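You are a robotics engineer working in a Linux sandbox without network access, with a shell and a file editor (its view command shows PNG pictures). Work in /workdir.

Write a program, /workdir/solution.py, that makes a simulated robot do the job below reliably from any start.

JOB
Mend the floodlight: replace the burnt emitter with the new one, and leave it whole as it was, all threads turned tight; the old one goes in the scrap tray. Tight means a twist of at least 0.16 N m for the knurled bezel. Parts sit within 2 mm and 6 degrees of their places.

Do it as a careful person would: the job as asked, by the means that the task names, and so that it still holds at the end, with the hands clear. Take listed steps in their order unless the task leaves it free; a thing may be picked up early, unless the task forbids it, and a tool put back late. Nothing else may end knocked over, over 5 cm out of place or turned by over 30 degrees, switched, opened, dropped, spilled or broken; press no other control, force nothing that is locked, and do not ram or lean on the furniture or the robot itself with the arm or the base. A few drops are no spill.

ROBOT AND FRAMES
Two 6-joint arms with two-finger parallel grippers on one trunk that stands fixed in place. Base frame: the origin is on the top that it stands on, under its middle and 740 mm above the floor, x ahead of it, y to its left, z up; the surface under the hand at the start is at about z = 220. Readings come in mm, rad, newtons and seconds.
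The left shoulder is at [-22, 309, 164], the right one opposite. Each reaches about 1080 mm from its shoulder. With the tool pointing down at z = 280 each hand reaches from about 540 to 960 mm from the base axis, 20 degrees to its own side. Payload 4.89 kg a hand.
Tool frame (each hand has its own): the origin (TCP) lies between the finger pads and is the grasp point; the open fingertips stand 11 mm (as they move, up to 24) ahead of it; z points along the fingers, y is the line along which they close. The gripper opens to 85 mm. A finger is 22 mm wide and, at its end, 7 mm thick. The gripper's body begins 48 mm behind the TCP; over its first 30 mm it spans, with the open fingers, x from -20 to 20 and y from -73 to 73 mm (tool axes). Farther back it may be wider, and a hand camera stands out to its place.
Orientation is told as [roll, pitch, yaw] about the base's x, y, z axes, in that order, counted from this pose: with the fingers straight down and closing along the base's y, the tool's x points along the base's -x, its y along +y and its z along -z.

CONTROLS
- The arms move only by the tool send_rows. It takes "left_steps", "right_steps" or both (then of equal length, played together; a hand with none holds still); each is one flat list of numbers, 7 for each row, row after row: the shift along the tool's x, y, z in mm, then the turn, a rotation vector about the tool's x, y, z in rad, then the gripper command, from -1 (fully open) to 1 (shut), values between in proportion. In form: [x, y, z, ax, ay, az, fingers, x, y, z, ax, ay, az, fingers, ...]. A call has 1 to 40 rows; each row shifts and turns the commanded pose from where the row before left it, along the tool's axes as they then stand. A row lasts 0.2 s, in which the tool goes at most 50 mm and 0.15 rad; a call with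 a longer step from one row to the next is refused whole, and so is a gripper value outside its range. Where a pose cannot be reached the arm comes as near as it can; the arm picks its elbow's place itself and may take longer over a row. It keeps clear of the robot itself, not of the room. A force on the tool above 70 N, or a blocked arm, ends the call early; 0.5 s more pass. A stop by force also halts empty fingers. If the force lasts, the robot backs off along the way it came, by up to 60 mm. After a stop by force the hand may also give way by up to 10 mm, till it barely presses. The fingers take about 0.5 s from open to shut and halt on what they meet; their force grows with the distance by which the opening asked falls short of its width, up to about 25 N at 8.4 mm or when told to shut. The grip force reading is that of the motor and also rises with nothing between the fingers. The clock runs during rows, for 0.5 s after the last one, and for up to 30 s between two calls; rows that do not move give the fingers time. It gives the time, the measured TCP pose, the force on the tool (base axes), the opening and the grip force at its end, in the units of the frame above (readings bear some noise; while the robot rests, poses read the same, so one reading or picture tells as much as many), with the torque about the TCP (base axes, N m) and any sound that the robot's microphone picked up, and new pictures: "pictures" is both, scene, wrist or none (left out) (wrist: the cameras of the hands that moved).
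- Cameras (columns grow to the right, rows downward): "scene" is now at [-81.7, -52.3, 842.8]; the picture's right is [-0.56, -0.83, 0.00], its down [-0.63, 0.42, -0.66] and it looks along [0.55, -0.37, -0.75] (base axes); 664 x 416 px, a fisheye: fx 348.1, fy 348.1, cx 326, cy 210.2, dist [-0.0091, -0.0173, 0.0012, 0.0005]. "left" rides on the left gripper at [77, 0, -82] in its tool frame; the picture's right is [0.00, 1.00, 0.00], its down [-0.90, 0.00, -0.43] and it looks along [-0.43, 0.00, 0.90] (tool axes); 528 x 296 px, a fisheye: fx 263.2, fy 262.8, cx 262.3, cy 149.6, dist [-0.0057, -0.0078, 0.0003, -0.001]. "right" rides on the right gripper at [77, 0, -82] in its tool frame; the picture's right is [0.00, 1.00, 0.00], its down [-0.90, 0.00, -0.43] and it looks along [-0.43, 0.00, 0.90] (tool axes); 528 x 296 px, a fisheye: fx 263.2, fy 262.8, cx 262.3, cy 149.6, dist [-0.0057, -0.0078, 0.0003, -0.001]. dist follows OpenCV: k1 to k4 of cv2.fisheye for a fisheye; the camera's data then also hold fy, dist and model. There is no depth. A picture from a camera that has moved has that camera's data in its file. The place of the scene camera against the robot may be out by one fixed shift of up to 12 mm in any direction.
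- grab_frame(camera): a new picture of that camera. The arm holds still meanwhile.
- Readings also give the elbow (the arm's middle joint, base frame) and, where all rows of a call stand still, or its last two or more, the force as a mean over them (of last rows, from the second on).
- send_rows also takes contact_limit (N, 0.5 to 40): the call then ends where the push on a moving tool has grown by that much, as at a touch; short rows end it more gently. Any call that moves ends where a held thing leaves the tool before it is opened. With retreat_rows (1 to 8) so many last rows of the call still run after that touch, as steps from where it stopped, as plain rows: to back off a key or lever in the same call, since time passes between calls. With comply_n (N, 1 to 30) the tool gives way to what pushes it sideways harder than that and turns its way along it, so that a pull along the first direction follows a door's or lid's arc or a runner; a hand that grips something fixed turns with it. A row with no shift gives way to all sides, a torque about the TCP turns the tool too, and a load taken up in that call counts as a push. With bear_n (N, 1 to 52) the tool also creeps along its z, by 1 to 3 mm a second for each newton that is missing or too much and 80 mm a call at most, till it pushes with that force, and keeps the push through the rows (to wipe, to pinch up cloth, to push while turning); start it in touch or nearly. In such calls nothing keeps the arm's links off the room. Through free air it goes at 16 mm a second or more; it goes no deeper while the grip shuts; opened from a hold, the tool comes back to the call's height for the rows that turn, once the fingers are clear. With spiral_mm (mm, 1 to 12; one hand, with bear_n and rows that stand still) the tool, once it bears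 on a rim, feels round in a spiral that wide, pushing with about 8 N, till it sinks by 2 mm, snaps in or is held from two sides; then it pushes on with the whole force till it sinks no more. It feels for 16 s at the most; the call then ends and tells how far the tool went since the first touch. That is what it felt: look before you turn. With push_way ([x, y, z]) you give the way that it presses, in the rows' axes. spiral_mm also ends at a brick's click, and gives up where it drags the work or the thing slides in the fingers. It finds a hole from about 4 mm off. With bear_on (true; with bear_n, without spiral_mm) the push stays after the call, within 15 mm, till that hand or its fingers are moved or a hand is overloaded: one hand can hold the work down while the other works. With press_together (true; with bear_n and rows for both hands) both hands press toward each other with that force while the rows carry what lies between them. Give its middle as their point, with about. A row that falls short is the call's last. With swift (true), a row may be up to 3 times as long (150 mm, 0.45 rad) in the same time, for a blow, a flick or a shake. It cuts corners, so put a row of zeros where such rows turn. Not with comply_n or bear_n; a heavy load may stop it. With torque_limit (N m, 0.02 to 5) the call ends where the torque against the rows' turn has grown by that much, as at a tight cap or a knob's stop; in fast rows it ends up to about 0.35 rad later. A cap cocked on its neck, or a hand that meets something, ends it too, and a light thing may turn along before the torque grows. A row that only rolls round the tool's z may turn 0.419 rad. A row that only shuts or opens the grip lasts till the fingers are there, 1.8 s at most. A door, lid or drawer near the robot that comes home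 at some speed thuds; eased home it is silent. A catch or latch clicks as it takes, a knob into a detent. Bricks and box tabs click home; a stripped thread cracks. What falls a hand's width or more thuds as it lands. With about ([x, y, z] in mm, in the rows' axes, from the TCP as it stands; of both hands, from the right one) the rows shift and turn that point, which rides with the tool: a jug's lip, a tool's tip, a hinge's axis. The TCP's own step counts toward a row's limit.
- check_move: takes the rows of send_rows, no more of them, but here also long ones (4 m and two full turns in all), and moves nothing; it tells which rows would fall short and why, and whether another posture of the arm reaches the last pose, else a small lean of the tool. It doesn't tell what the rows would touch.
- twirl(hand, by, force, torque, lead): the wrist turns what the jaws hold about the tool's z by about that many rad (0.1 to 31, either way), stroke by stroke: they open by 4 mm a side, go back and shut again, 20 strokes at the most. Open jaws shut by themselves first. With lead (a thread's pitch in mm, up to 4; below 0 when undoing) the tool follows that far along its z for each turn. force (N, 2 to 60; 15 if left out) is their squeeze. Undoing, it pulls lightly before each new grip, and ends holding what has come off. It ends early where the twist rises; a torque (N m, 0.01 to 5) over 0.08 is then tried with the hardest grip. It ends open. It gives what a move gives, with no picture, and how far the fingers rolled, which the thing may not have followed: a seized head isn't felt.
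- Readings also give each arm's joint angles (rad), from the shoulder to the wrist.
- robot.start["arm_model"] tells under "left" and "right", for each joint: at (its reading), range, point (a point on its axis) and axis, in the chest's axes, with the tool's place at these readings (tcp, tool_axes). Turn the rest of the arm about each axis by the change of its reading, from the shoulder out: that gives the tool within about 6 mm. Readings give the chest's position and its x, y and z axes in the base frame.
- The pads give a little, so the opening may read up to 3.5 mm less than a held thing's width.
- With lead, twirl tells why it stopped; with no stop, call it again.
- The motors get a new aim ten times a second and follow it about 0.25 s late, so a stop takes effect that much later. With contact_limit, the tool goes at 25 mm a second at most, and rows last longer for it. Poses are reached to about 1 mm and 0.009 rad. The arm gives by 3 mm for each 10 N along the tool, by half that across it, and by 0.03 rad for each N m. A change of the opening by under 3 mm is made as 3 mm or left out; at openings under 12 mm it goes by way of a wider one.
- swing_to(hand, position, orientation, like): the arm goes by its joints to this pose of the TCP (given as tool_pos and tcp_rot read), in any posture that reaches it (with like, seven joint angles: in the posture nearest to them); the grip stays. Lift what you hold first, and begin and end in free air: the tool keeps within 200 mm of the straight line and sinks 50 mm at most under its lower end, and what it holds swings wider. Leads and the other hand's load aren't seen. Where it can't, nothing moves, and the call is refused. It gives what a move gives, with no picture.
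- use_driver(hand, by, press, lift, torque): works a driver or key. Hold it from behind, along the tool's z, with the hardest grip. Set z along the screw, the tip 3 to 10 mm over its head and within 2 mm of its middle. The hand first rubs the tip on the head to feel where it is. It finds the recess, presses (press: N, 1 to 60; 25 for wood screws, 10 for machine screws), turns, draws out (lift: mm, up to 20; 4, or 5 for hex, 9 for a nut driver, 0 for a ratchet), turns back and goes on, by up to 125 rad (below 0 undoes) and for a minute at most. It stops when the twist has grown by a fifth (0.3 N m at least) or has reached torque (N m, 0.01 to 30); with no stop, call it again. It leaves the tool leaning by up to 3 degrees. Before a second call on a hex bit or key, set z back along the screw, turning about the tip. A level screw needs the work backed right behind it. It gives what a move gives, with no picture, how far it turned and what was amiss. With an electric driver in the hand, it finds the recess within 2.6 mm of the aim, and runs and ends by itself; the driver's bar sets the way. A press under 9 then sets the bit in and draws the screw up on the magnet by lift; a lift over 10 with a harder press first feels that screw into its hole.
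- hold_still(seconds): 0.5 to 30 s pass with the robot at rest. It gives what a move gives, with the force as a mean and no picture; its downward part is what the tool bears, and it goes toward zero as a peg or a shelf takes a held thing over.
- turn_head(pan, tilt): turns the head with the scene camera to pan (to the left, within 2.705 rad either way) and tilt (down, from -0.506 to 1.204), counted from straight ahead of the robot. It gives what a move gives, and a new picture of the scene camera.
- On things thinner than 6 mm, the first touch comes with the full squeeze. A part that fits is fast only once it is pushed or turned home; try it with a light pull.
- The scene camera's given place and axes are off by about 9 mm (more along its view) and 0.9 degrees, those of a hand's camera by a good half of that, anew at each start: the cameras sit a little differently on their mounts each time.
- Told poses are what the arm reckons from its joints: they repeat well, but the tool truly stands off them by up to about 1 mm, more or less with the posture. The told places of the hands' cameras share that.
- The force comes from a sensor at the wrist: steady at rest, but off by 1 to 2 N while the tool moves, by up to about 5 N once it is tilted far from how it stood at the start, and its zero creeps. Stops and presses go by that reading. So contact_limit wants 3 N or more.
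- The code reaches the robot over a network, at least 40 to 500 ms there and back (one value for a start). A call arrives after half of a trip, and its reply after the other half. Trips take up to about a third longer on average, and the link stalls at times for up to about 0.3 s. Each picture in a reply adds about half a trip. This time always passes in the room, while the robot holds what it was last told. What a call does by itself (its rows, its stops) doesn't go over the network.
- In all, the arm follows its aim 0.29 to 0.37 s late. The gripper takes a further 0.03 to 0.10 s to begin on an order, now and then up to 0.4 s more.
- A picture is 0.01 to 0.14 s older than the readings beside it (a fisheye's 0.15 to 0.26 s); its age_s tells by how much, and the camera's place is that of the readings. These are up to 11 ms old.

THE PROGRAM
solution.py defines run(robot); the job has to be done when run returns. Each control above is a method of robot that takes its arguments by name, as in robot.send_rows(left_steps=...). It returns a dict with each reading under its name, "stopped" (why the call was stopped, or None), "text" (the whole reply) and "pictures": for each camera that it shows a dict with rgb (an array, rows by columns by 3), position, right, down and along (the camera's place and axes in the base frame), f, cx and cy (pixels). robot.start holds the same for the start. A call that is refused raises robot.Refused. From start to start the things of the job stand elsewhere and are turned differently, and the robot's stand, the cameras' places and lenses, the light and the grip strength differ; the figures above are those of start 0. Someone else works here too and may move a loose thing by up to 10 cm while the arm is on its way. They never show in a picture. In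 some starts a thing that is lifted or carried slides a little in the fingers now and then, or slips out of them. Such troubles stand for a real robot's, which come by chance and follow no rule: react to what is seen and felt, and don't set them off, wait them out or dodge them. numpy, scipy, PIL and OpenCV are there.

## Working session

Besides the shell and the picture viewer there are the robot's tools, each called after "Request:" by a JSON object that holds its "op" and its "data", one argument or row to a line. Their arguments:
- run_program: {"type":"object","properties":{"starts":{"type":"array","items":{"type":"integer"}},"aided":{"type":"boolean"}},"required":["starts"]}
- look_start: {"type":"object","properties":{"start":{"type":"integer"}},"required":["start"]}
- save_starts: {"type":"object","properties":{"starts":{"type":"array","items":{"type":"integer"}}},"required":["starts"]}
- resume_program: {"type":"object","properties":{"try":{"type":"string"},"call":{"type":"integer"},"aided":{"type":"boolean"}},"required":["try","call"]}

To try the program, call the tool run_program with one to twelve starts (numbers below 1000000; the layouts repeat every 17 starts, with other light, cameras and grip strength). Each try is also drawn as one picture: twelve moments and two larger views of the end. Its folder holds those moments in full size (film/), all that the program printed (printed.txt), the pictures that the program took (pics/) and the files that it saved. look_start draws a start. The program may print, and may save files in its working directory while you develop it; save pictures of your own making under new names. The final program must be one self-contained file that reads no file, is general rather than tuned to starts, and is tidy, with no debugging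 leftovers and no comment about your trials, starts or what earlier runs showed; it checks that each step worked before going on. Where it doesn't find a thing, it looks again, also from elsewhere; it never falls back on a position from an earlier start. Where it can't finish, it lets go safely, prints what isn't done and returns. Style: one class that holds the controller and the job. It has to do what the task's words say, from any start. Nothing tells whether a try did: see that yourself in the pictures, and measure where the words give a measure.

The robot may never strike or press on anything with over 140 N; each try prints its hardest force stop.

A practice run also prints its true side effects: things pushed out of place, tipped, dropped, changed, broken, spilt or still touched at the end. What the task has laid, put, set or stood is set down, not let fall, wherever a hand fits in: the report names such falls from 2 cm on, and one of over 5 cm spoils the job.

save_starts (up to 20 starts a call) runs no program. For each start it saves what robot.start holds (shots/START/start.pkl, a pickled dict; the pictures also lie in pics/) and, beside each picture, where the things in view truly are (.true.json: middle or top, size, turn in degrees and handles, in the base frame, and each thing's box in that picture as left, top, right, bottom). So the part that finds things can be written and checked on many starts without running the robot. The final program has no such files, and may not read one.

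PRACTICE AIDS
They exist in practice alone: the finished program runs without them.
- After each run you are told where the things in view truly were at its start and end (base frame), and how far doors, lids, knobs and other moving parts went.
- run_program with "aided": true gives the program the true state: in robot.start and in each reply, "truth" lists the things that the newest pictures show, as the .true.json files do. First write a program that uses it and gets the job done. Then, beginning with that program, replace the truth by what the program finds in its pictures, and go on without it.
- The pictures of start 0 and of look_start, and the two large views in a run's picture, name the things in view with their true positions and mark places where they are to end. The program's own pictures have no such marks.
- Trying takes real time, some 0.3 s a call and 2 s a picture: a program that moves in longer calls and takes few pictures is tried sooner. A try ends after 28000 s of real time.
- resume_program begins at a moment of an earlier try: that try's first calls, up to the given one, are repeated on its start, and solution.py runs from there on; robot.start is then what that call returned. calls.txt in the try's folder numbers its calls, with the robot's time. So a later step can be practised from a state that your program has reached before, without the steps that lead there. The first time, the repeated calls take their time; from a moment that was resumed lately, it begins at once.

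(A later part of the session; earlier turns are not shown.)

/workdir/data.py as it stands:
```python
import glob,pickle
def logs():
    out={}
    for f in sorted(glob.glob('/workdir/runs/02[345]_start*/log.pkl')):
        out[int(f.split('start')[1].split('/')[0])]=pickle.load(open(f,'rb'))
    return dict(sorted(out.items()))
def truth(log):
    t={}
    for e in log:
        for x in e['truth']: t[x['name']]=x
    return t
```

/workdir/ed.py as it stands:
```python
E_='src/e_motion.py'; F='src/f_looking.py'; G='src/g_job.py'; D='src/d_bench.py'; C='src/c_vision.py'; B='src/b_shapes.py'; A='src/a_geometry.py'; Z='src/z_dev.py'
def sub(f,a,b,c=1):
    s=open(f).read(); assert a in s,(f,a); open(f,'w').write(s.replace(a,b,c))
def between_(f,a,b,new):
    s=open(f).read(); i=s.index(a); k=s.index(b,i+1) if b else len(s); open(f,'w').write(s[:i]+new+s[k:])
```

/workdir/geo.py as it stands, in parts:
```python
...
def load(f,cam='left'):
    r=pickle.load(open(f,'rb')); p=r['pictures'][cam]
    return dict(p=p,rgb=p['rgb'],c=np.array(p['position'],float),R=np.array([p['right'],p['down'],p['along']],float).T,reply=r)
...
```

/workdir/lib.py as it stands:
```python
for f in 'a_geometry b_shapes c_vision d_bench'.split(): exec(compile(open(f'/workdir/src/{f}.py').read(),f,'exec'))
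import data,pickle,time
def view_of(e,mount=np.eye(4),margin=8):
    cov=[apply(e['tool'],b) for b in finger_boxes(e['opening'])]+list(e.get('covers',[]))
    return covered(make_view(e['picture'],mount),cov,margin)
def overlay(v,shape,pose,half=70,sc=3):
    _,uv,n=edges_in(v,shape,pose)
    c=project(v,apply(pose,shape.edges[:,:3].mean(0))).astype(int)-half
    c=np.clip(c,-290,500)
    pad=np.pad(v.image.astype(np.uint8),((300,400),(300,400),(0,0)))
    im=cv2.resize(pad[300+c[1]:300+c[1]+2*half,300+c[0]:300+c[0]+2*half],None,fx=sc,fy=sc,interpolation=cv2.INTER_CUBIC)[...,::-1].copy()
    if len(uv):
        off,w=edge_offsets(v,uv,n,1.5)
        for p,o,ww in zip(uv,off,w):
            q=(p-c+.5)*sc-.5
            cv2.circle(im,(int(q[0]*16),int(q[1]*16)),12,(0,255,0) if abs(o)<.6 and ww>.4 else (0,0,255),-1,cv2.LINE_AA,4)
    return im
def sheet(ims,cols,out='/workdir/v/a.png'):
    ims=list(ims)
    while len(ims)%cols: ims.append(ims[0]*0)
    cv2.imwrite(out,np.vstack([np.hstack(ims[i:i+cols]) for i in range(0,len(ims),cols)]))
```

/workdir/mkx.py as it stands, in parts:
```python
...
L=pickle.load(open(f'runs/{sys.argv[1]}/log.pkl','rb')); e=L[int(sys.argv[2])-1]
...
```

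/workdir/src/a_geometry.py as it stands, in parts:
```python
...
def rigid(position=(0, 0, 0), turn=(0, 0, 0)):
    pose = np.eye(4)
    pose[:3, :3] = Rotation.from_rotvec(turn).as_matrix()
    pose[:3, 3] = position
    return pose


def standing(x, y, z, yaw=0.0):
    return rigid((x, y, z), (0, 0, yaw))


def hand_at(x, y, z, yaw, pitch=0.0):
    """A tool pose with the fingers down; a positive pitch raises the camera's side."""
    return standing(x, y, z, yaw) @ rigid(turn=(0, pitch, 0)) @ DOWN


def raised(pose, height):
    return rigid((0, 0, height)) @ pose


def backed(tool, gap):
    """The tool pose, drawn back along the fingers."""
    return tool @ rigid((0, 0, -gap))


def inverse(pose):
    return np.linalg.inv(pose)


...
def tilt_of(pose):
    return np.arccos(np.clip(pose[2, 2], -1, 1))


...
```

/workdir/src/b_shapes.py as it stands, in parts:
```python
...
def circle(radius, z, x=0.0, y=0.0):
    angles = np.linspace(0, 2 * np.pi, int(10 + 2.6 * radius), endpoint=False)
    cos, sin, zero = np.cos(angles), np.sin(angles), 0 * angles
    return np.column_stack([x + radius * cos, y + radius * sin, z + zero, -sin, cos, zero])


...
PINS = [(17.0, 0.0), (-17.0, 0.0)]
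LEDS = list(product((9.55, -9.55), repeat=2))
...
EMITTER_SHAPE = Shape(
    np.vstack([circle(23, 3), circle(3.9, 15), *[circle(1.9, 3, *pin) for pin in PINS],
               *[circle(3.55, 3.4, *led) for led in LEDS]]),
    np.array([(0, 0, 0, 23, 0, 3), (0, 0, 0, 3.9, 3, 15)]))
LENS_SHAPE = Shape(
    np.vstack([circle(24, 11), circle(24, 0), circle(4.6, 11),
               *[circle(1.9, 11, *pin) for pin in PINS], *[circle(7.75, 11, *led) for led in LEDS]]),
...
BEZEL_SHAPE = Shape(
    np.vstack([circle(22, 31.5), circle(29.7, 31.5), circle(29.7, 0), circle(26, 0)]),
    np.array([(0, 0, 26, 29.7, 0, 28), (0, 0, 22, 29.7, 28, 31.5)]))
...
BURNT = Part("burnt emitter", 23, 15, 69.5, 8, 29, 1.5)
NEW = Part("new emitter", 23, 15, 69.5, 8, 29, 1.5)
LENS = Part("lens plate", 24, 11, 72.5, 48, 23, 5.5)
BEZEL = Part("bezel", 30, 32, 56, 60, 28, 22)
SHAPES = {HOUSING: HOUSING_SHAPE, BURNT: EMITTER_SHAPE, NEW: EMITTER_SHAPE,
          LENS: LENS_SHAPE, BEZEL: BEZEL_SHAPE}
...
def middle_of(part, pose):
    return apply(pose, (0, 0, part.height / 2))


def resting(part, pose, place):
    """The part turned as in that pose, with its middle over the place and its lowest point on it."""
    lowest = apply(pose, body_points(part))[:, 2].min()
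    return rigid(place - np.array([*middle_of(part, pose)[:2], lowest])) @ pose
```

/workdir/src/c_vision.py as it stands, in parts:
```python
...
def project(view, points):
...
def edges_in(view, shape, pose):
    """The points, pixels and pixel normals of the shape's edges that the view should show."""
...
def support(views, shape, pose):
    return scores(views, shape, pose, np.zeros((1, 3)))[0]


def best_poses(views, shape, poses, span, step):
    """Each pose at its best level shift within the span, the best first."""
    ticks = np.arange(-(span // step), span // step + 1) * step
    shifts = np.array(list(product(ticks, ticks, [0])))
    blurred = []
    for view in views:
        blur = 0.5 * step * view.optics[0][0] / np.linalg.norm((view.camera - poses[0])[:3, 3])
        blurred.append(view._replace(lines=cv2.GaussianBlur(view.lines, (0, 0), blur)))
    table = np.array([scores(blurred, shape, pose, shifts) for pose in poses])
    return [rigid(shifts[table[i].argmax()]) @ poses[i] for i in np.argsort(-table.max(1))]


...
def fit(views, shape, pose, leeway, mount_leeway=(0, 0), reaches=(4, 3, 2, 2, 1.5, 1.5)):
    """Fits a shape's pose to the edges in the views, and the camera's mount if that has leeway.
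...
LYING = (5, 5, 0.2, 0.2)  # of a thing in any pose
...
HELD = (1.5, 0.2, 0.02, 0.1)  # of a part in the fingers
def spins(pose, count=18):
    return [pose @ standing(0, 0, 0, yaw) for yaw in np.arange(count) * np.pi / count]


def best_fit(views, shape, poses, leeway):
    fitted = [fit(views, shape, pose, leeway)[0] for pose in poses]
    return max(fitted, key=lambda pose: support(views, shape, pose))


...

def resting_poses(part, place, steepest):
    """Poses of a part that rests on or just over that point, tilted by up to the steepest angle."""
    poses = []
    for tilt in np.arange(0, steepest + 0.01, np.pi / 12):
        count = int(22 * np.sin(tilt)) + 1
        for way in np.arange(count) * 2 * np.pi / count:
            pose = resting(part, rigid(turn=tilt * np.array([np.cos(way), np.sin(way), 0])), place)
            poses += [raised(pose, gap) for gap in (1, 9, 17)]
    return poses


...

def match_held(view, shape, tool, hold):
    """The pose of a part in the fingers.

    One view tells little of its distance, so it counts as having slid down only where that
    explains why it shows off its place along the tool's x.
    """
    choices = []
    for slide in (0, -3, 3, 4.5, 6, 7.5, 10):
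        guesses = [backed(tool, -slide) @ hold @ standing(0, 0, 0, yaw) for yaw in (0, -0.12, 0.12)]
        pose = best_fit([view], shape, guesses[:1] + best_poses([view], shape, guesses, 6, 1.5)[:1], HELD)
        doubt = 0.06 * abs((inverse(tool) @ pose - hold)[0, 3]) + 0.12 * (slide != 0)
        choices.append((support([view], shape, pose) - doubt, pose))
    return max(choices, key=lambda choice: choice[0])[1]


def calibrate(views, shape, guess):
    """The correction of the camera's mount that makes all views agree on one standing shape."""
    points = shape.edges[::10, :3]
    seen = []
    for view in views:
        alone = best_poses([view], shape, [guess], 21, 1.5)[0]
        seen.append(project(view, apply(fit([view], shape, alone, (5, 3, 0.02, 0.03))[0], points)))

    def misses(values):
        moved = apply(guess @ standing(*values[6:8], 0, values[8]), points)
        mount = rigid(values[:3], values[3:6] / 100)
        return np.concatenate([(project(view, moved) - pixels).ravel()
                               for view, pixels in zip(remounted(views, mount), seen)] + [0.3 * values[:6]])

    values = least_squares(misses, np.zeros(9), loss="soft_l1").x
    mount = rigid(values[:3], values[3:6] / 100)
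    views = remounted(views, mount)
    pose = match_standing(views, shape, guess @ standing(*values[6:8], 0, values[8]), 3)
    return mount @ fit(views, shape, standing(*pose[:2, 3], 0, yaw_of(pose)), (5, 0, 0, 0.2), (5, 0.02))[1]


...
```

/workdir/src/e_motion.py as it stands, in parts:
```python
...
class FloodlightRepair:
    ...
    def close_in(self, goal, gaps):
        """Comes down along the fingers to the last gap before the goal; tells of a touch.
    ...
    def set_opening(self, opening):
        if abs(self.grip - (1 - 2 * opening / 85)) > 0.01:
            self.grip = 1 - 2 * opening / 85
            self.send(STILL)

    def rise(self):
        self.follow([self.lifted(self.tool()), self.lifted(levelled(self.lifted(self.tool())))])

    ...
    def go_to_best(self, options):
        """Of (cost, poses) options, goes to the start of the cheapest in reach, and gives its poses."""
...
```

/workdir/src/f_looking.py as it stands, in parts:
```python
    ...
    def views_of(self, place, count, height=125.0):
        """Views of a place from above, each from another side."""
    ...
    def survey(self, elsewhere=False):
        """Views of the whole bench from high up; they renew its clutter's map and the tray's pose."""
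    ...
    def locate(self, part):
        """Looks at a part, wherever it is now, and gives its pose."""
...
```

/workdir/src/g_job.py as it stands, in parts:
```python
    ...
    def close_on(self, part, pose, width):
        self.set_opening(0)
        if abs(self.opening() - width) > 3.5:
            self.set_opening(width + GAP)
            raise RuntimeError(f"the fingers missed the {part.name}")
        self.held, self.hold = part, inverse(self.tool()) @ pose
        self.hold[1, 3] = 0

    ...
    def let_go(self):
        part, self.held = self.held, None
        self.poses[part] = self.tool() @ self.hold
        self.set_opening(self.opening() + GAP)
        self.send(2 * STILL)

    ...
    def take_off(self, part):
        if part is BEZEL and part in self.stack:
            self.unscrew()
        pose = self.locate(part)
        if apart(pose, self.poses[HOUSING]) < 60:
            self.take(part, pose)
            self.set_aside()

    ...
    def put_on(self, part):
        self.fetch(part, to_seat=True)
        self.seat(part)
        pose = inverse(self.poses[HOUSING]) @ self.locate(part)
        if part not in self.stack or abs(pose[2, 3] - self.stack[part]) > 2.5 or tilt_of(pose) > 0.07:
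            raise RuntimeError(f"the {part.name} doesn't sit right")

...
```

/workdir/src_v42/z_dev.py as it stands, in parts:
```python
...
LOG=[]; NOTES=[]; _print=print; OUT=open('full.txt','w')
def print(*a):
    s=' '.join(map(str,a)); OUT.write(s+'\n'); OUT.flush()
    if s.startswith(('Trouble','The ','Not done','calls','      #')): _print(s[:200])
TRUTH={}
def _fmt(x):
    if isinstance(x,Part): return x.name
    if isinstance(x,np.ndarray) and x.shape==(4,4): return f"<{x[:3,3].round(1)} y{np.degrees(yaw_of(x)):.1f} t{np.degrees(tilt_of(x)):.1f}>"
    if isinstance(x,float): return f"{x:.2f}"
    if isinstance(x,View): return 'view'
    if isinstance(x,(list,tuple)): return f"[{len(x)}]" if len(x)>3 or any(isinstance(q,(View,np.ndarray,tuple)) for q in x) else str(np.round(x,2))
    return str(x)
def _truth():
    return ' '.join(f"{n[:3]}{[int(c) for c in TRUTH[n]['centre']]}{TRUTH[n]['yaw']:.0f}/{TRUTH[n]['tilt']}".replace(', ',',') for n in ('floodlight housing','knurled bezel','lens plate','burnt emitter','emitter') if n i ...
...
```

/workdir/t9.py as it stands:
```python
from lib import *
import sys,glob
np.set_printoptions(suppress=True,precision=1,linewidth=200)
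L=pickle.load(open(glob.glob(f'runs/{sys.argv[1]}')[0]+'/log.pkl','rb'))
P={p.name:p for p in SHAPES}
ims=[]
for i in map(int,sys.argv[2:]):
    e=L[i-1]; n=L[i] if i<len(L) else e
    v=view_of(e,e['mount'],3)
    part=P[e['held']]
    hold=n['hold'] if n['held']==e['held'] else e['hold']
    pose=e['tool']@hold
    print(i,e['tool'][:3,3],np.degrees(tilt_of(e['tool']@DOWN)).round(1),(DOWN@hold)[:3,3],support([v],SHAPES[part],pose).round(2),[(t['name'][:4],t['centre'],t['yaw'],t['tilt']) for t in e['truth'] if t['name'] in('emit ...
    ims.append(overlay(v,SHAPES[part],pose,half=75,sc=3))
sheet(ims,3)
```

Request:
{"op": "resume_program", "data": {
  "try": "043_start10",
  "call": 247,
  "aided": true
}}

```text
start 10: the program crashed; ended at 626 s after 120 calls; force stops 0; side effects: none; picture: runs/046_start10/film.png
truly, at the start (base frame, mm): floodlight housing middle [224.0, -222.0, 39.0], turned -148.0 degrees; emitter middle [195.0, -117.0, 8.0], turned 40.0 degrees; lens plate middle [224.0, -222.0, 78.0], turned -148.0 degrees; knurled bezel middle [224.0, -222.0, 72.0], turned -148.0 degrees; burnt emitter middle [224.0, -222.0, 77.0], turned -148.0 degrees; flood scrap top [231.0, -397.0, 4.0], turned -83.0 degrees; leaflet middle [463.0, -211.0, 133.0], turned -89.0 degrees; top tool cabinet drawer middle [251.0, -900.0, 132.0], slid to 0.0 (shut 0.0, open 375.0); ribbed block middle [248.0, -30.0, 8.0], turned -90.0 degrees; ribbed block middle [138.0, -30.0, 8.0], turned -90.0 degrees; second tool cabinet drawer middle [251.0, -900.0, 39.0], slid to 0.0 (shut 0.0, open 375.0); leaflet middle [487.0, 290.0, 133.0], turned -90.0 degrees
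truly, at the end (base frame, mm): floodlight housing middle [222.0, -223.0, 39.0], turned -148.0 degrees; emitter middle [194.0, -119.0, 8.0], turned 32.0 degrees; lens plate middle [294.0, 168.0, 6.0], turned -48.0 degrees; knurled bezel middle [116.0, -174.0, 16.0], turned -125.0 degrees; burnt emitter middle [233.0, -395.0, 12.0], turned -148.0 degrees; flood scrap top [231.0, -397.0, 4.0], turned -83.0 degrees; ribbed block middle [248.0, -30.0, 8.0], turned -90.0 degrees; ribbed block middle [138.0, -30.0, 8.0], turned -90.0 degrees; white keypad middle [28.0, -105.0, 8.0], turned -89.0 degrees; leaflet middle [463.0, -211.0, 133.0], turned -89.0 degrees; scrap tray middle [231.0, -397.0, 14.0], turned -83.0 degrees; blue balun carton middle [208.0, 290.0, 8.0], turned -86.0 degrees
truly, parts that move: top tool cabinet drawer slides from 0 (shut) to 375 (open) mm: 0 at the start, 0 to 0 on the way, 0 at the end; second tool cabinet drawer slides from 0 (shut) to 375 (open) mm: 0 at the start, 0 to 0 on the way, 0 at the end; brown mailer right inner wall turns from 90 (shut) to 0 (open) degrees: 0 at the start, 0 to 0 on the way, 0 at the end; brown mailer right back ear turns from 90 (shut) to 0 (open) degrees: 0 at the start, 0 to 0 on the way, 0 at the end; brown mailer right outer wall turns from 90 (shut) to 0 (open) degrees: -0 at the start, -0 to -0 on the way, -0 at the end; brown mailer right lid wing turns from 90 (shut) to 0 (open) degrees: 0 at the start, 0 to 0 on the way, 0 at the end; brown mailer right wall top turns from 90 (shut) to 0 (open) degrees: 0 at the start, 0 to 0 on the way, 0 at the end
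shots 10 lens plate <[206.7  46.7  26.2] y-71.0 t95.7> flo[222,-223,39]-148/0 knu[116,-174,16]-125/0 len[196,48,24]-21/90 bur[233,-395,12]-148/0 emi[195,-117,8]40/0
shots 19 lens plate <[294.7 168.7   9.5] y-71.8 t5.8> flo[222,-223,39]-148/0 knu[116,-174,16]-125/0 len[294,168,6]-48/180 bur[233,-395,12]-148/0 emi[195,-117,8]40/0
Traceback (most recent call last):
  File "solution.py", line 1381, in run
    try: experiment(j)
         ~~~~~~~~~~^^^
  File "solution.py", line 1405, in experiment
    j.take(NEW,j.poses[NEW]); j.set_aside(); shots(j,NEW)
    ~~~~~~^^^^^^^^^^^^^^^^^^
  File "solution.py", line 1344, in w
    try: r=g(self,*a,**k)
           ~^^^^^^^^^^^^^
  File "solution.py", line 1020, in take
    self.close_on(part, pose, width)
    ~~~~~~~~~~~~~^^^^^^^^^^^^^^^^^^^
  File "solution.py", line 1344, in w
    try: r=g(self,*a,**k)
           ~^^^^^^^^^^^^^
  File "solution.py", line 1030, in close_on
    raise RuntimeError(f"the fingers missed the {part.name}")
RuntimeError: the fingers missed the new emitter
```

```bash
cd /workdir && cat > exp.py <<'E'
def shots(j,part):
    j.views_of(middle_of(part,j.poses[part])[:2],3)
    _print('shots',len(LOG),part.name,_fmt(j.poses[part]),_truth())
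def experiment(j):
    j.survey()
    pose=j.locate(NEW)
    j.set_opening(24)
    g=hand_at(pose[0,3],pose[1,3],0,-0.3,-0.45)
    g=raised(backed(g,22),11)
    j.go_to_best([(0,[backed(g,45),g])]); j.close_in(g,(18,8,0)); j.close_on(NEW,pose,8)
    j.go_to_best([(0,[hand_at(230,100,70,-1.57,1.45)])]); j.let_go(); j.rise(); shots(j,NEW)
    j.survey()
E
python3 mkx.py 043_start10 48; cat > crop.py <<'E'
import sys,pickle,glob,cv2,numpy as np
from lib import *
# crop.py name run:idx,idx : crops around a part's true place
name=sys.argv[1]; ims=[]
for a in sys.argv[2:]:
    r,ix=a.split(':'); L=pickle.load(open(glob.glob(f'runs/{r}*')[0]+'/log.pkl','rb'))
    for i in map(int,ix.split(',')):
        e=L[i-1]; t=[t for t in e['truth'] if t['name']==name]
        if not t: continue
        v=view_of(e,e['mount']); c=project(v,np.array(t[0]['centre'])).astype(int)+100
        pad=np.pad(e['picture']['rgb'],((100,100),(100,100),(0,0)))
        ims.append(cv2.resize(pad[c[1]-50:c[1]+50,c[0]-50:c[0]+50,::-1],None,fx=3.3,fy=3.3,interpolation=cv2.INTER_CUBIC))
sheet(ims,min(4,len(ims)))
E
python3 crop.py 'lens plate' 046:4,5,8,9,10,17,18,19
```

```text
call 247 take/locate/views_of ['housing', 'bezel', 'lens plate', 'burnt emitter'] {} None 85.3
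```

View /workdir/v/a.png

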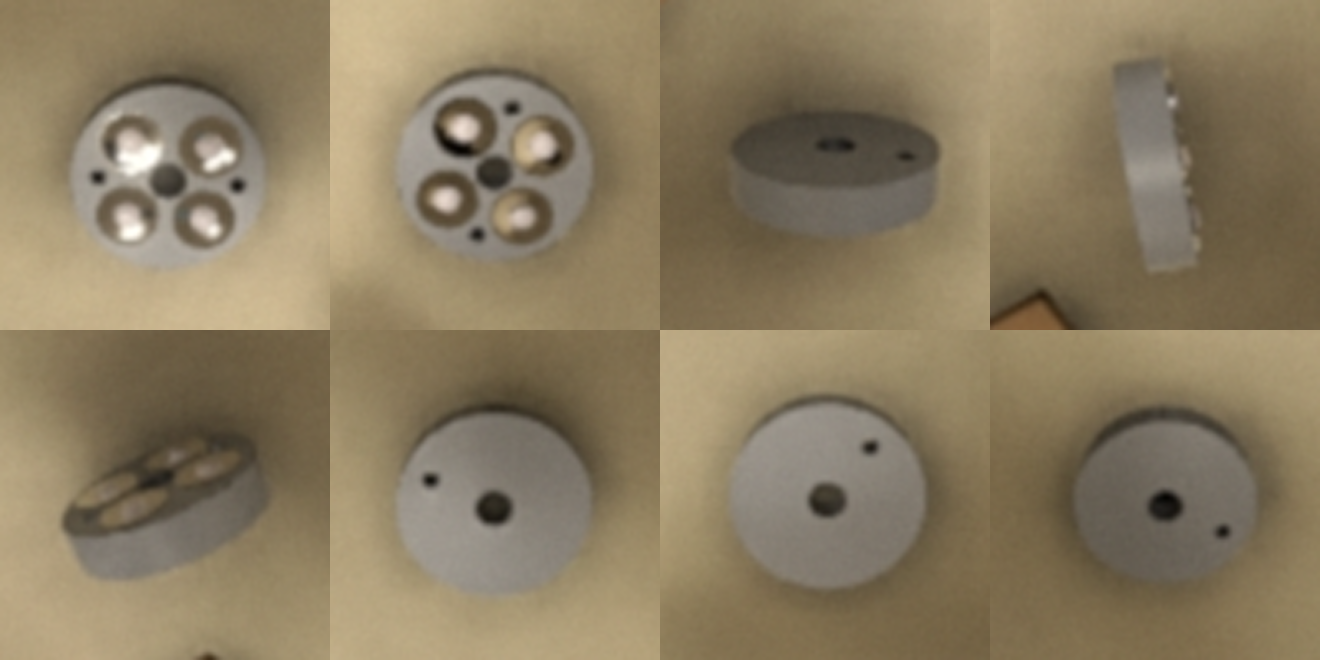

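Request:
{"op": "resume_program", "data": {
  "try": "043_start10",
  "call": 247,
  "aided": true
}}

```text
start 10: the program ran to its end; ended at 506 s after 56 calls; force stops 0; side effects: none; picture: runs/047_start10/film.png
truly, at the start (base frame, mm): floodlight housing middle [224.0, -222.0, 39.0], turned -148.0 degrees; emitter middle [195.0, -117.0, 8.0], turned 40.0 degrees; lens plate middle [224.0, -222.0, 78.0], turned -148.0 degrees; knurled bezel middle [224.0, -222.0, 72.0], turned -148.0 degrees; burnt emitter middle [224.0, -222.0, 77.0], turned -148.0 degrees; flood scrap top [231.0, -397.0, 4.0], turned -83.0 degrees; leaflet middle [463.0, -211.0, 133.0], turned -89.0 degrees; top tool cabinet drawer middle [251.0, -900.0, 132.0], slid to 0.0 (shut 0.0, open 375.0); ribbed block middle [248.0, -30.0, 8.0], turned -90.0 degrees; ribbed block middle [138.0, -30.0, 8.0], turned -90.0 degrees; second tool cabinet drawer middle [251.0, -900.0, 39.0], slid to 0.0 (shut 0.0, open 375.0); leaflet middle [487.0, 290.0, 133.0], turned -90.0 degrees
truly, at the end (base frame, mm): floodlight housing middle [222.0, -223.0, 39.0], turned -148.0 degrees; emitter middle [232.0, 49.0, 8.0], turned -36.0 degrees; lens plate middle [277.0, -120.0, 6.0], turned -85.0 degrees; knurled bezel middle [116.0, -174.0, 16.0], turned -125.0 degrees; burnt emitter middle [233.0, -395.0, 12.0], turned -148.0 degrees; flood scrap top [231.0, -397.0, 4.0], turned -83.0 degrees; scrap tray middle [231.0, -397.0, 14.0], turned -83.0 degrees; leaflet middle [463.0, -211.0, 133.0], turned -89.0 degrees; ribbed block middle [248.0, -30.0, 8.0], turned -90.0 degrees; white keypad middle [28.0, -105.0, 8.0], turned -89.0 degrees; ribbed block middle [138.0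, -30.0, 8.0], turned -90.0 degrees
truly, parts that move: top tool cabinet drawer slides from 0 (shut) to 375 (open) mm: 0 at the start, 0 to 0 on the way, 0 at the end; second tool cabinet drawer slides from 0 (shut) to 375 (open) mm: 0 at the start, 0 to 0 on the way, 0 at the end; brown mailer right inner wall turns from 90 (shut) to 0 (open) degrees: 0 at the start, 0 to 0 on the way, 0 at the end; brown mailer right back ear turns from 90 (shut) to 0 (open) degrees: 0 at the start, 0 to 0 on the way, 0 at the end; brown mailer right outer wall turns from 90 (shut) to 0 (open) degrees: -0 at the start, -0 to -0 on the way, -0 at the end; brown mailer right lid wing turns from 90 (shut) to 0 (open) degrees: 0 at the start, 0 to 0 on the way, 0 at the end; brown mailer right wall top turns from 90 (shut) to 0 (open) degrees: 0 at the start, 0 to 0 on the way, 0 at the end
shots 11 new emitter <[229.  132.4  71.3] y-32.9 t109.3> flo[222,-223,39]-148/0 knu[116,-174,16]-125/0 len[277,-120,6]-85/0 bur[233,-395,12]-148/0 emi[232,49,8]-36/0
```

```bash
cd /workdir && cat > exp.py <<'E'
def experiment(j):
    j.survey()
    j.put_on(NEW)
    j.locate(LENS)
    j.poses[LENS]=j.poses[LENS]@standing(0,0,0,np.pi)
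    j.put_on(LENS)
    _print('half turned',_truth())
    j.take_off(LENS)
    for k in range(5):
        pose=j.locate(NEW)
        if pose[2,3]>30:
            j.take_off(NEW); pose=j.locate(NEW)
        j.set_opening(24)
        g=hand_at(pose[0,3],pose[1,3],0,-0.3,-0.45)
        g=raised(backed(g,22),11)
        j.go_to_best([(0,[backed(g,45),g])]); j.close_in(g,(18,8,0)); j.close_on(NEW,pose,8)
        j.go_to_best([(0,[hand_at(230,130,52,-1.57,1.4)])]); j.let_go(); j.rise()
        j.views_of(middle_of(NEW,j.poses[NEW])[:2],1)
        _print(_truth())
        if TRUTH['emitter']['tilt']>90:
            j.views_of(TRUTH['emitter']['centre'],4); _print(len(LOG)); break
    j.survey()
E
python3 mkx.py 043_start10 48
```

```text
call 247 take/locate/views_of ['housing', 'bezel', 'lens plate', 'burnt emitter'] {} None 85.3
```

Request:
{"op": "resume_program", "data": {
  "try": "043_start10",
  "call": 247,
  "aided": true
}}

```text
start 10: the program ran to its end; ended at 728 s after 211 calls; force stops 0; side effects: none; picture: runs/048_start10/film.png
truly, at the start (base frame, mm): floodlight housing middle [224.0, -222.0, 39.0], turned -148.0 degrees; emitter middle [195.0, -117.0, 8.0], turned 40.0 degrees; lens plate middle [224.0, -222.0, 78.0], turned -148.0 degrees; knurled bezel middle [224.0, -222.0, 72.0], turned -148.0 degrees; burnt emitter middle [224.0, -222.0, 77.0], turned -148.0 degrees; flood scrap top [231.0, -397.0, 4.0], turned -83.0 degrees; leaflet middle [463.0, -211.0, 133.0], turned -89.0 degrees; top tool cabinet drawer middle [251.0, -900.0, 132.0], slid to 0.0 (shut 0.0, open 375.0); ribbed block middle [248.0, -30.0, 8.0], turned -90.0 degrees; ribbed block middle [138.0, -30.0, 8.0], turned -90.0 degrees; second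 tool cabinet drawer middle [251.0, -900.0, 39.0], slid to 0.0 (shut 0.0, open 375.0); leaflet middle [487.0, 290.0, 133.0], turned -90.0 degrees
truly, at the end (base frame, mm): floodlight housing middle [221.0, -222.0, 39.0], turned -148.0 degrees; emitter middle [256.0, 109.0, 8.0], turned -73.0 degrees; lens plate middle [278.0, -121.0, 6.0], turned -90.0 degrees; knurled bezel middle [116.0, -174.0, 16.0], turned -125.0 degrees; burnt emitter middle [233.0, -395.0, 12.0], turned -148.0 degrees; flood scrap top [231.0, -397.0, 4.0], turned -83.0 degrees; scrap tray middle [231.0, -397.0, 14.0], turned -83.0 degrees; leaflet middle [463.0, -211.0, 133.0], turned -89.0 degrees; ribbed block middle [248.0, -30.0, 8.0], turned -90.0 degrees; white keypad middle [28.0, -105.0, 8.0], turned -89.0 degrees; ribbed block middle [138.0, -30.0, 8.0], turned -90.0 degrees
truly, parts that move: top tool cabinet drawer slides from 0 (shut) to 375 (open) mm: 0 at the start, 0 to 0 on the way, 0 at the end; second tool cabinet drawer slides from 0 (shut) to 375 (open) mm: 0 at the start, 0 to 0 on the way, 0 at the end; brown mailer right inner wall turns from 90 (shut) to 0 (open) degrees: 0 at the start, 0 to 0 on the way, 0 at the end; brown mailer right back ear turns from 90 (shut) to 0 (open) degrees: 0 at the start, 0 to 0 on the way, 0 at the end; brown mailer right outer wall turns from 90 (shut) to 0 (open) degrees: -0 at the start, -0 to -0 on the way, -0 at the end; brown mailer right lid wing turns from 90 (shut) to 0 (open) degrees: 0 at the start, 0 to 0 on the way, 0 at the end; brown mailer right wall top turns from 90 (shut) to 0 (open) degrees: 0 at the start, 0 to 0 on the way, 0 at the end
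half turned flo[222,-223,39]-148/0 knu[116,-174,16]-125/0 len[222,-223,78]31/0 bur[233,-395,12]-148/0 emi[222,-223,77]-149/0
flo[221,-222,39]-148/0 knu[116,-174,16]-125/0 len[278,-121,6]-90/0 bur[233,-395,12]-148/0 emi[256,109,8]-73/149
39
```

```bash
cd /workdir && python3 crop.py 'emitter' 048:35,36,37,38,39,40,41,42; grep -c . runs/048_start10/full.txt; grep "touch_down\|stub\|!!" runs/048_start10/full.txt | cut -c1-150
```

```text
50
#59 p11 489s touch_down(<[ 221.9 -223.   106.4] y-2.4 t179.4>) -> -3.24 z103.2 F[-0.5, -0.5, -0.1] T0.02 w7.6
#100 p20 553s touch_down(<[ 221.  -224.6   97.8] y134.3 t178.8>) -> 0.78 z98.6 F[-0.1, 0.6, 0.1] T0.02 w47.2
#132 p26 605s touch_down(<[ 277.6 -119.4   23.2] y141.4 t178.9>) -> 0.57 z23.8 F[-0.5, 0.0, 0.8] T0.01 w48.1
#164 p32 658s touch_down(<[223.4  59.   26. ] y179.2 t179.8>) -> 3.19 z29.2 F[-0.2, 0.2, 0.4] T0.02 w8.1
```

View /workdir/v/a.png

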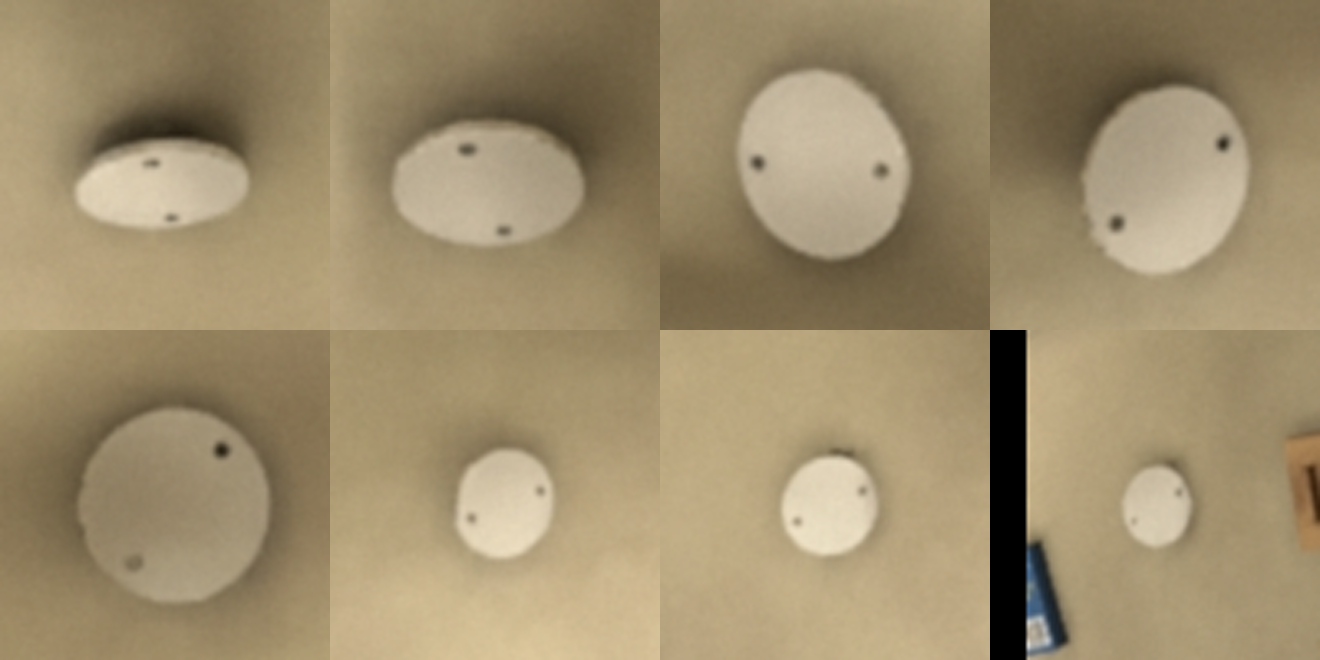

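```bash
cd /workdir && grep "emitter\|look_past" runs/048_start10/full.txt | cut -c1-130; python3 t9.py 048_start10 10 11 32
```

```text
#25 p8 448s locate(new emitter) -> <[ 193.3 -116.9    0.2] y40.0 t0.1> flo[222,-223,39]-148/0 knu[116,-174,16]-125/0 len[277,-120,
#48 p9 465s close_on(new emitter, <[ 193.3 -116.9    0.2] y40.0 t0.1>, 8) -> None z29.7 F[-0.4, -0.2, 0.1] T0.02 w8.1
#49 p9 467s take(new emitter, <[ 193.3 -116.9    0.2] y40.0 t0.1>, True) -> None 
#53 p10 476s look_past_load() -> view <[  0.3   1.3 -37. ] y151.8 t0.4>
#55 p11 479s look_past_load() -> view <[ -0.2   1.5 -36.9] y153.6 t0.6>
#61 p11 492s seat(new emitter) -> None 
#69 p13 501s locate(new emitter) -> <[ 219.9 -223.3   69.4] y-149.1 t0.6> flo[222,-223,39]-148/0 knu[116,-174,16]-125/0 len[277,-1
#94 p19 540s look_past_load() -> view <[ -0.6   1.1 -22.3] y167.4 t1.1>
#96 p20 542s look_past_load() -> view <[ -0.1   1.3 -25.3] y171.3 t1.2>
#129 p26 594s look_past_load() -> view <[  0.   -1.3 -23.1] y163.1 t0.9>
#142 p28 618s locate(new emitter) -> <[ 219.4 -222.7   69.2] y-149.1 t0.4> flo[222,-223,39]-148/0 knu[116,-174,16]-125/0 len[278,-
#148 p30 626s locate(new emitter) -> <[ 219.1 -222.6   69.3] y-149.1 t0.8> flo[222,-223,39]-148/0 knu[116,-174,16]-125/0 len[278,-
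#156 p31 639s close_on(new emitter, <[ 219.1 -222.6   69.3] y-149.1 t0.8>, 8) -> None z98.3 F[-0.2, 0.1, -0.6] T0.01 w8.1
#157 p31 641s take(new emitter, <[ 219.1 -222.6   69.3] y-149.1 t0.8>) -> None 
#161 p32 648s look_past_load() -> view <[  0.1  -1.7 -29. ] y-16.9 t0.2>
#174 p34 671s locate(new emitter) -> <[221.9  60.    0.8] y-149.1 t0.1> flo[221,-222,39]-148/0 knu[116,-174,16]-125/0 len[278,-121
#181 p34 684s close_on(new emitter, <[221.9  60.    0.8] y-149.1 t0.1>, 8) -> None z31.0 F[-2.3, 0.3, -1.1] T0.08 w8.1
10 [ 239.2 -188.3  139.2] 0.4 [  0.3   1.3 -37. ] 0.54 [('floo', [222.0, -223.0, 39.0], -148.0, 0), ('emit', [239.0, -189.0, 112.0], -146.0, 1), ('knur', [116.0, -174.0, 16.0], -125.0, 0)]
11 [ 220.5 -223.3  139.1] 0.5 [  0.3   1.3 -37. ] 0.51 [('floo', [222.0, -223.0, 39.0], -148.0, 0), ('emit', [220.0, -223.0, 113.0], -146.0, 0), ('knur', [116.0, -174.0, 16.0], -125.0, 0)]
32 [205.9  41.2 123.6] 0.2 [ -0.   0. -29.] 0.19 [('floo', [221.0, -222.0, 39.0], -148.0, 0), ('emit', [207.0, 42.0, 102.0], -149.0, 0), ('knur', [116.0, -174.0, 16.0], -125.0, 0)]
```

View /workdir/v/a.png

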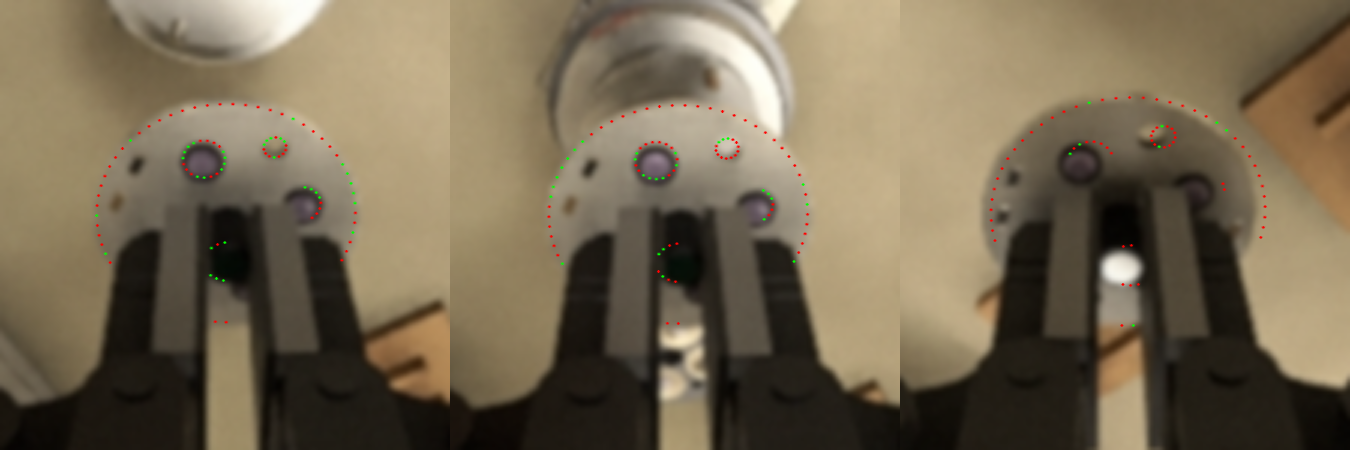

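```bash
cd /workdir && cat > e3.py <<'E'
from ed import *
sub(B,'''    np.vstack([circle(23, 3), circle(3.9, 15), *[circle(1.9, 3, *pin) for pin in PINS],
               *[circle(3.55, 3.4, *led) for led in LEDS]]),''','''    np.vstack([circle(23, 3), circle(23, 0), circle(3.9, 15), *[circle(3.55, 3.4, *led) for led in LEDS],
               *[circle(1.9, z, *pin) for pin in PINS for z in (0, 3)]]),''')
sub(B,'''circle(24, 0), circle(4.6, 11),''','''circle(24, 0), circle(4.6, 11), circle(4.6, 0),''')
sub(B,'''circle(29.7, 0), circle(26, 0)]),''','''circle(29.7, 0), circle(26, 0)]),''')
between_(C,'def resting_poses','def match_held','''def resting_poses(part, place, tilts):
    """Poses of a part that rests on or just over that point, tilted by these degrees in any direction."""
    poses = []
    for tilt in np.radians(tilts):
        count = int(22 * np.sin(tilt)) + 1
        for way in np.arange(count) * 2 * np.pi / count:
            pose = resting(part, rigid(turn=tilt * np.array([np.cos(way), np.sin(way), 0])), place)
            poses += [raised(pose, gap) for gap in (1, 9, 17)]
    return poses


def match_lying(views, part, place):
    """The pose of a part that lies near the place, any way up, flat or leaning on something."""
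    shape = SHAPES[part]
    points, ways = shape.edges[:, :3], shape.edges[:, 3:]
    coaxial = shape._replace(edges=shape.edges[np.abs((points * ways).sum(1)) < 1e-6])
    found = []
    for tilts in ((0, 15, 30), (50, 70, 90, 110, 130), (150, 165, 180)):
        rough = best_poses(views, coaxial, resting_poses(part, place, tilts), 18, 3.0)[:8]
        rough = [fit(views, coaxial, pose, LYING)[0] for pose in rough]
        found += [fit(views, shape, best_poses(views, shape, spins(pose), 0, 2.0)[0], LYING)[0] for pose in rough]
    return max(found, key=lambda pose: evidence(views, shape, pose))


''')
sub(C,'''def best_poses(''','''def evidence(views, shape, pose):
    """Grows with the length of the edges that the pictures bear out, and shrinks with that of the rest."""
    return (support(views, shape, pose) - 0.25) * sum(len(edges_in(view, shape, pose)[0]) for view in views)


def best_poses(''')
between_(C,'def match_held','def calibrate','''def match_held(view, shape, tool, hold, slides):
    """The pose of a part in the fingers, which may have slid along them by one of these lengths.

    One view tells little of its distance, so it counts as having slid only where that
    explains why it shows off its place along the tool's x.
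    """
    choices = []
    for slide in slides:
        guesses = [backed(tool, -slide) @ hold @ standing(0, 0, 0, yaw) for yaw in (0, -0.12, 0.12)]
        pose = best_fit([view], shape, guesses[:1] + best_poses([view], shape, guesses, 6, 1.5)[:1], HELD)
        doubt = 0.08 * abs((inverse(tool) @ pose - hold)[0, 3]) + 0.08 * (slide != 0)
        choices.append((support([view], shape, pose) - doubt, pose))
    return max(choices, key=lambda choice: choice[0])[1]


''')
E
python3 e3.py; cat > t11.py <<'E'
from lib import *
import sys,glob
from multiprocessing import Pool
np.set_printoptions(suppress=True,precision=1,linewidth=200)
TN={BEZEL:'knurled bezel',LENS:'lens plate',BURNT:'burnt emitter',NEW:'emitter'}
cases=[]
for run in sorted(glob.glob('runs/04[2-9]*')+glob.glob('runs/05*')):
    try: L=pickle.load(open(run+'/log.pkl','rb'))
    except Exception: continue
    i=0
    while i<len(L)-1:
        e,f=L[i],L[i+1]
        if e['tag'].endswith('views_of') and f['tag']==e['tag'] and 'find_fl' not in e['tag'] and 'housing' not in e['tag']:
            for part,n in TN.items():
                t=[t for t in f['truth'] if t['name']==n]
                if t and t[0]['centre'][2]<40 and all(np.linalg.norm(q['tool'][:2,3]-t[0]['centre'][:2])<62 for q in(e,f)):
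                    cases.append((run[5:],i+1,part,t[0],[view_of(q,q['mount'],3) for q in(e,f)]))
            i+=1 if 'locate' not in e['tag'] else 2
        else: i+=1
def work(k):
    run,i,part,t,views=cases[k]; rng=np.random.default_rng(k)
    place=(*(np.array(t['centre'][:2])+rng.uniform(-10,10,2)),0)
    t0=time.time(); pose=match_lying(views,part,place); dt=time.time()-t0
    err=middle_of(part,pose)-t['centre']; tl=np.degrees(tilt_of(pose))
    return k,pose,err,tl,support(views,SHAPES[part],pose),evidence(views,SHAPES[part],pose),dt
if __name__=='__main__':
    R=Pool(8).map(work,range(len(cases))); ims=[]
    for k,pose,err,tl,s,ev,dt in R:
        run,i,part,t,views=cases[k]
        bad=abs(tl-t['tilt'])>4 or np.abs(err).max()>3.5
        if bad or t['tilt']>40 or s<0.55:
            print('BAD' if bad else '   ',run,i,part.name,t['tilt'],f"tilt {tl:.0f} err {err} s {s:.2f} ev {ev:.0f}")
            if bad: ims+=[overlay(v,SHAPES[part],pose,55,3) for v in views]
    for part in TN:
        r=[x for x in R if cases[x[0]][2]==part]
        print(part.name,len(r),'z',np.mean([x[2][2] for x in r]).round(2),np.std([x[2][2] for x in r]).round(2),'s',np.mean([x[4] for x in r]).round(2),'t',np.mean([x[6] for x in r]).round(1))
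    if ims: sheet(ims[:16],4)
E
nproc; time OMP_NUM_THREADS=1 python3 t11.py
```

```text
2
    043_start7 20 bezel 90 tilt 90 err [ 0.3 -1.7 -0.4] s 0.82 ev 255
    045_start10 8 bezel 90 tilt 91 err [-1.7  0.7  0. ] s 0.85 ev 259
    045_start10 9 bezel 90 tilt 91 err [-1.8  0.8 -0.1] s 0.82 ev 249
    045_start10 16 bezel 180 tilt 179 err [-1.2  0.4 -0.3] s 0.79 ev 286
    045_start10 17 bezel 180 tilt 179 err [-1.   0.5 -0.7] s 0.78 ev 281
    046_start10 8 lens plate 90 tilt 90 err [-1.4 -0.2  0.7] s 0.59 ev 142
    046_start10 9 lens plate 90 tilt 91 err [-1.4 -0.3 -0.7] s 0.55 ev 169
    046_start10 17 lens plate 180 tilt 179 err [-1.2 -0.1 -0.5] s 0.78 ev 141
    046_start10 18 lens plate 180 tilt 179 err [-1.6 -0.   0.2] s 0.80 ev 148
    048_start10 35 new emitter 149 tilt 149 err [-2.1 -0.2 -1.3] s 0.82 ev 155
    048_start10 36 new emitter 149 tilt 148 err [-2.3  0.8  0.9] s 0.89 ev 170
    048_start10 37 new emitter 149 tilt 149 err [-2.   0.8  0.3] s 0.91 ev 173
    048_start10 38 new emitter 149 tilt 148 err [-2.2  0.9 -0.1] s 0.88 ev 167
bezel 16 z 0.05 0.33 s 0.81 t 12.4
lens plate 22 z -0.27 0.32 s 0.78 t 9.3
burnt emitter 9 z -0.21 0.46 s 0.81 t 9.9
new emitter 17 z -0.05 0.46 s 0.88 t 8.9
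real	1m27.050s
user	2m44.645s
sys	0m1.802s
```

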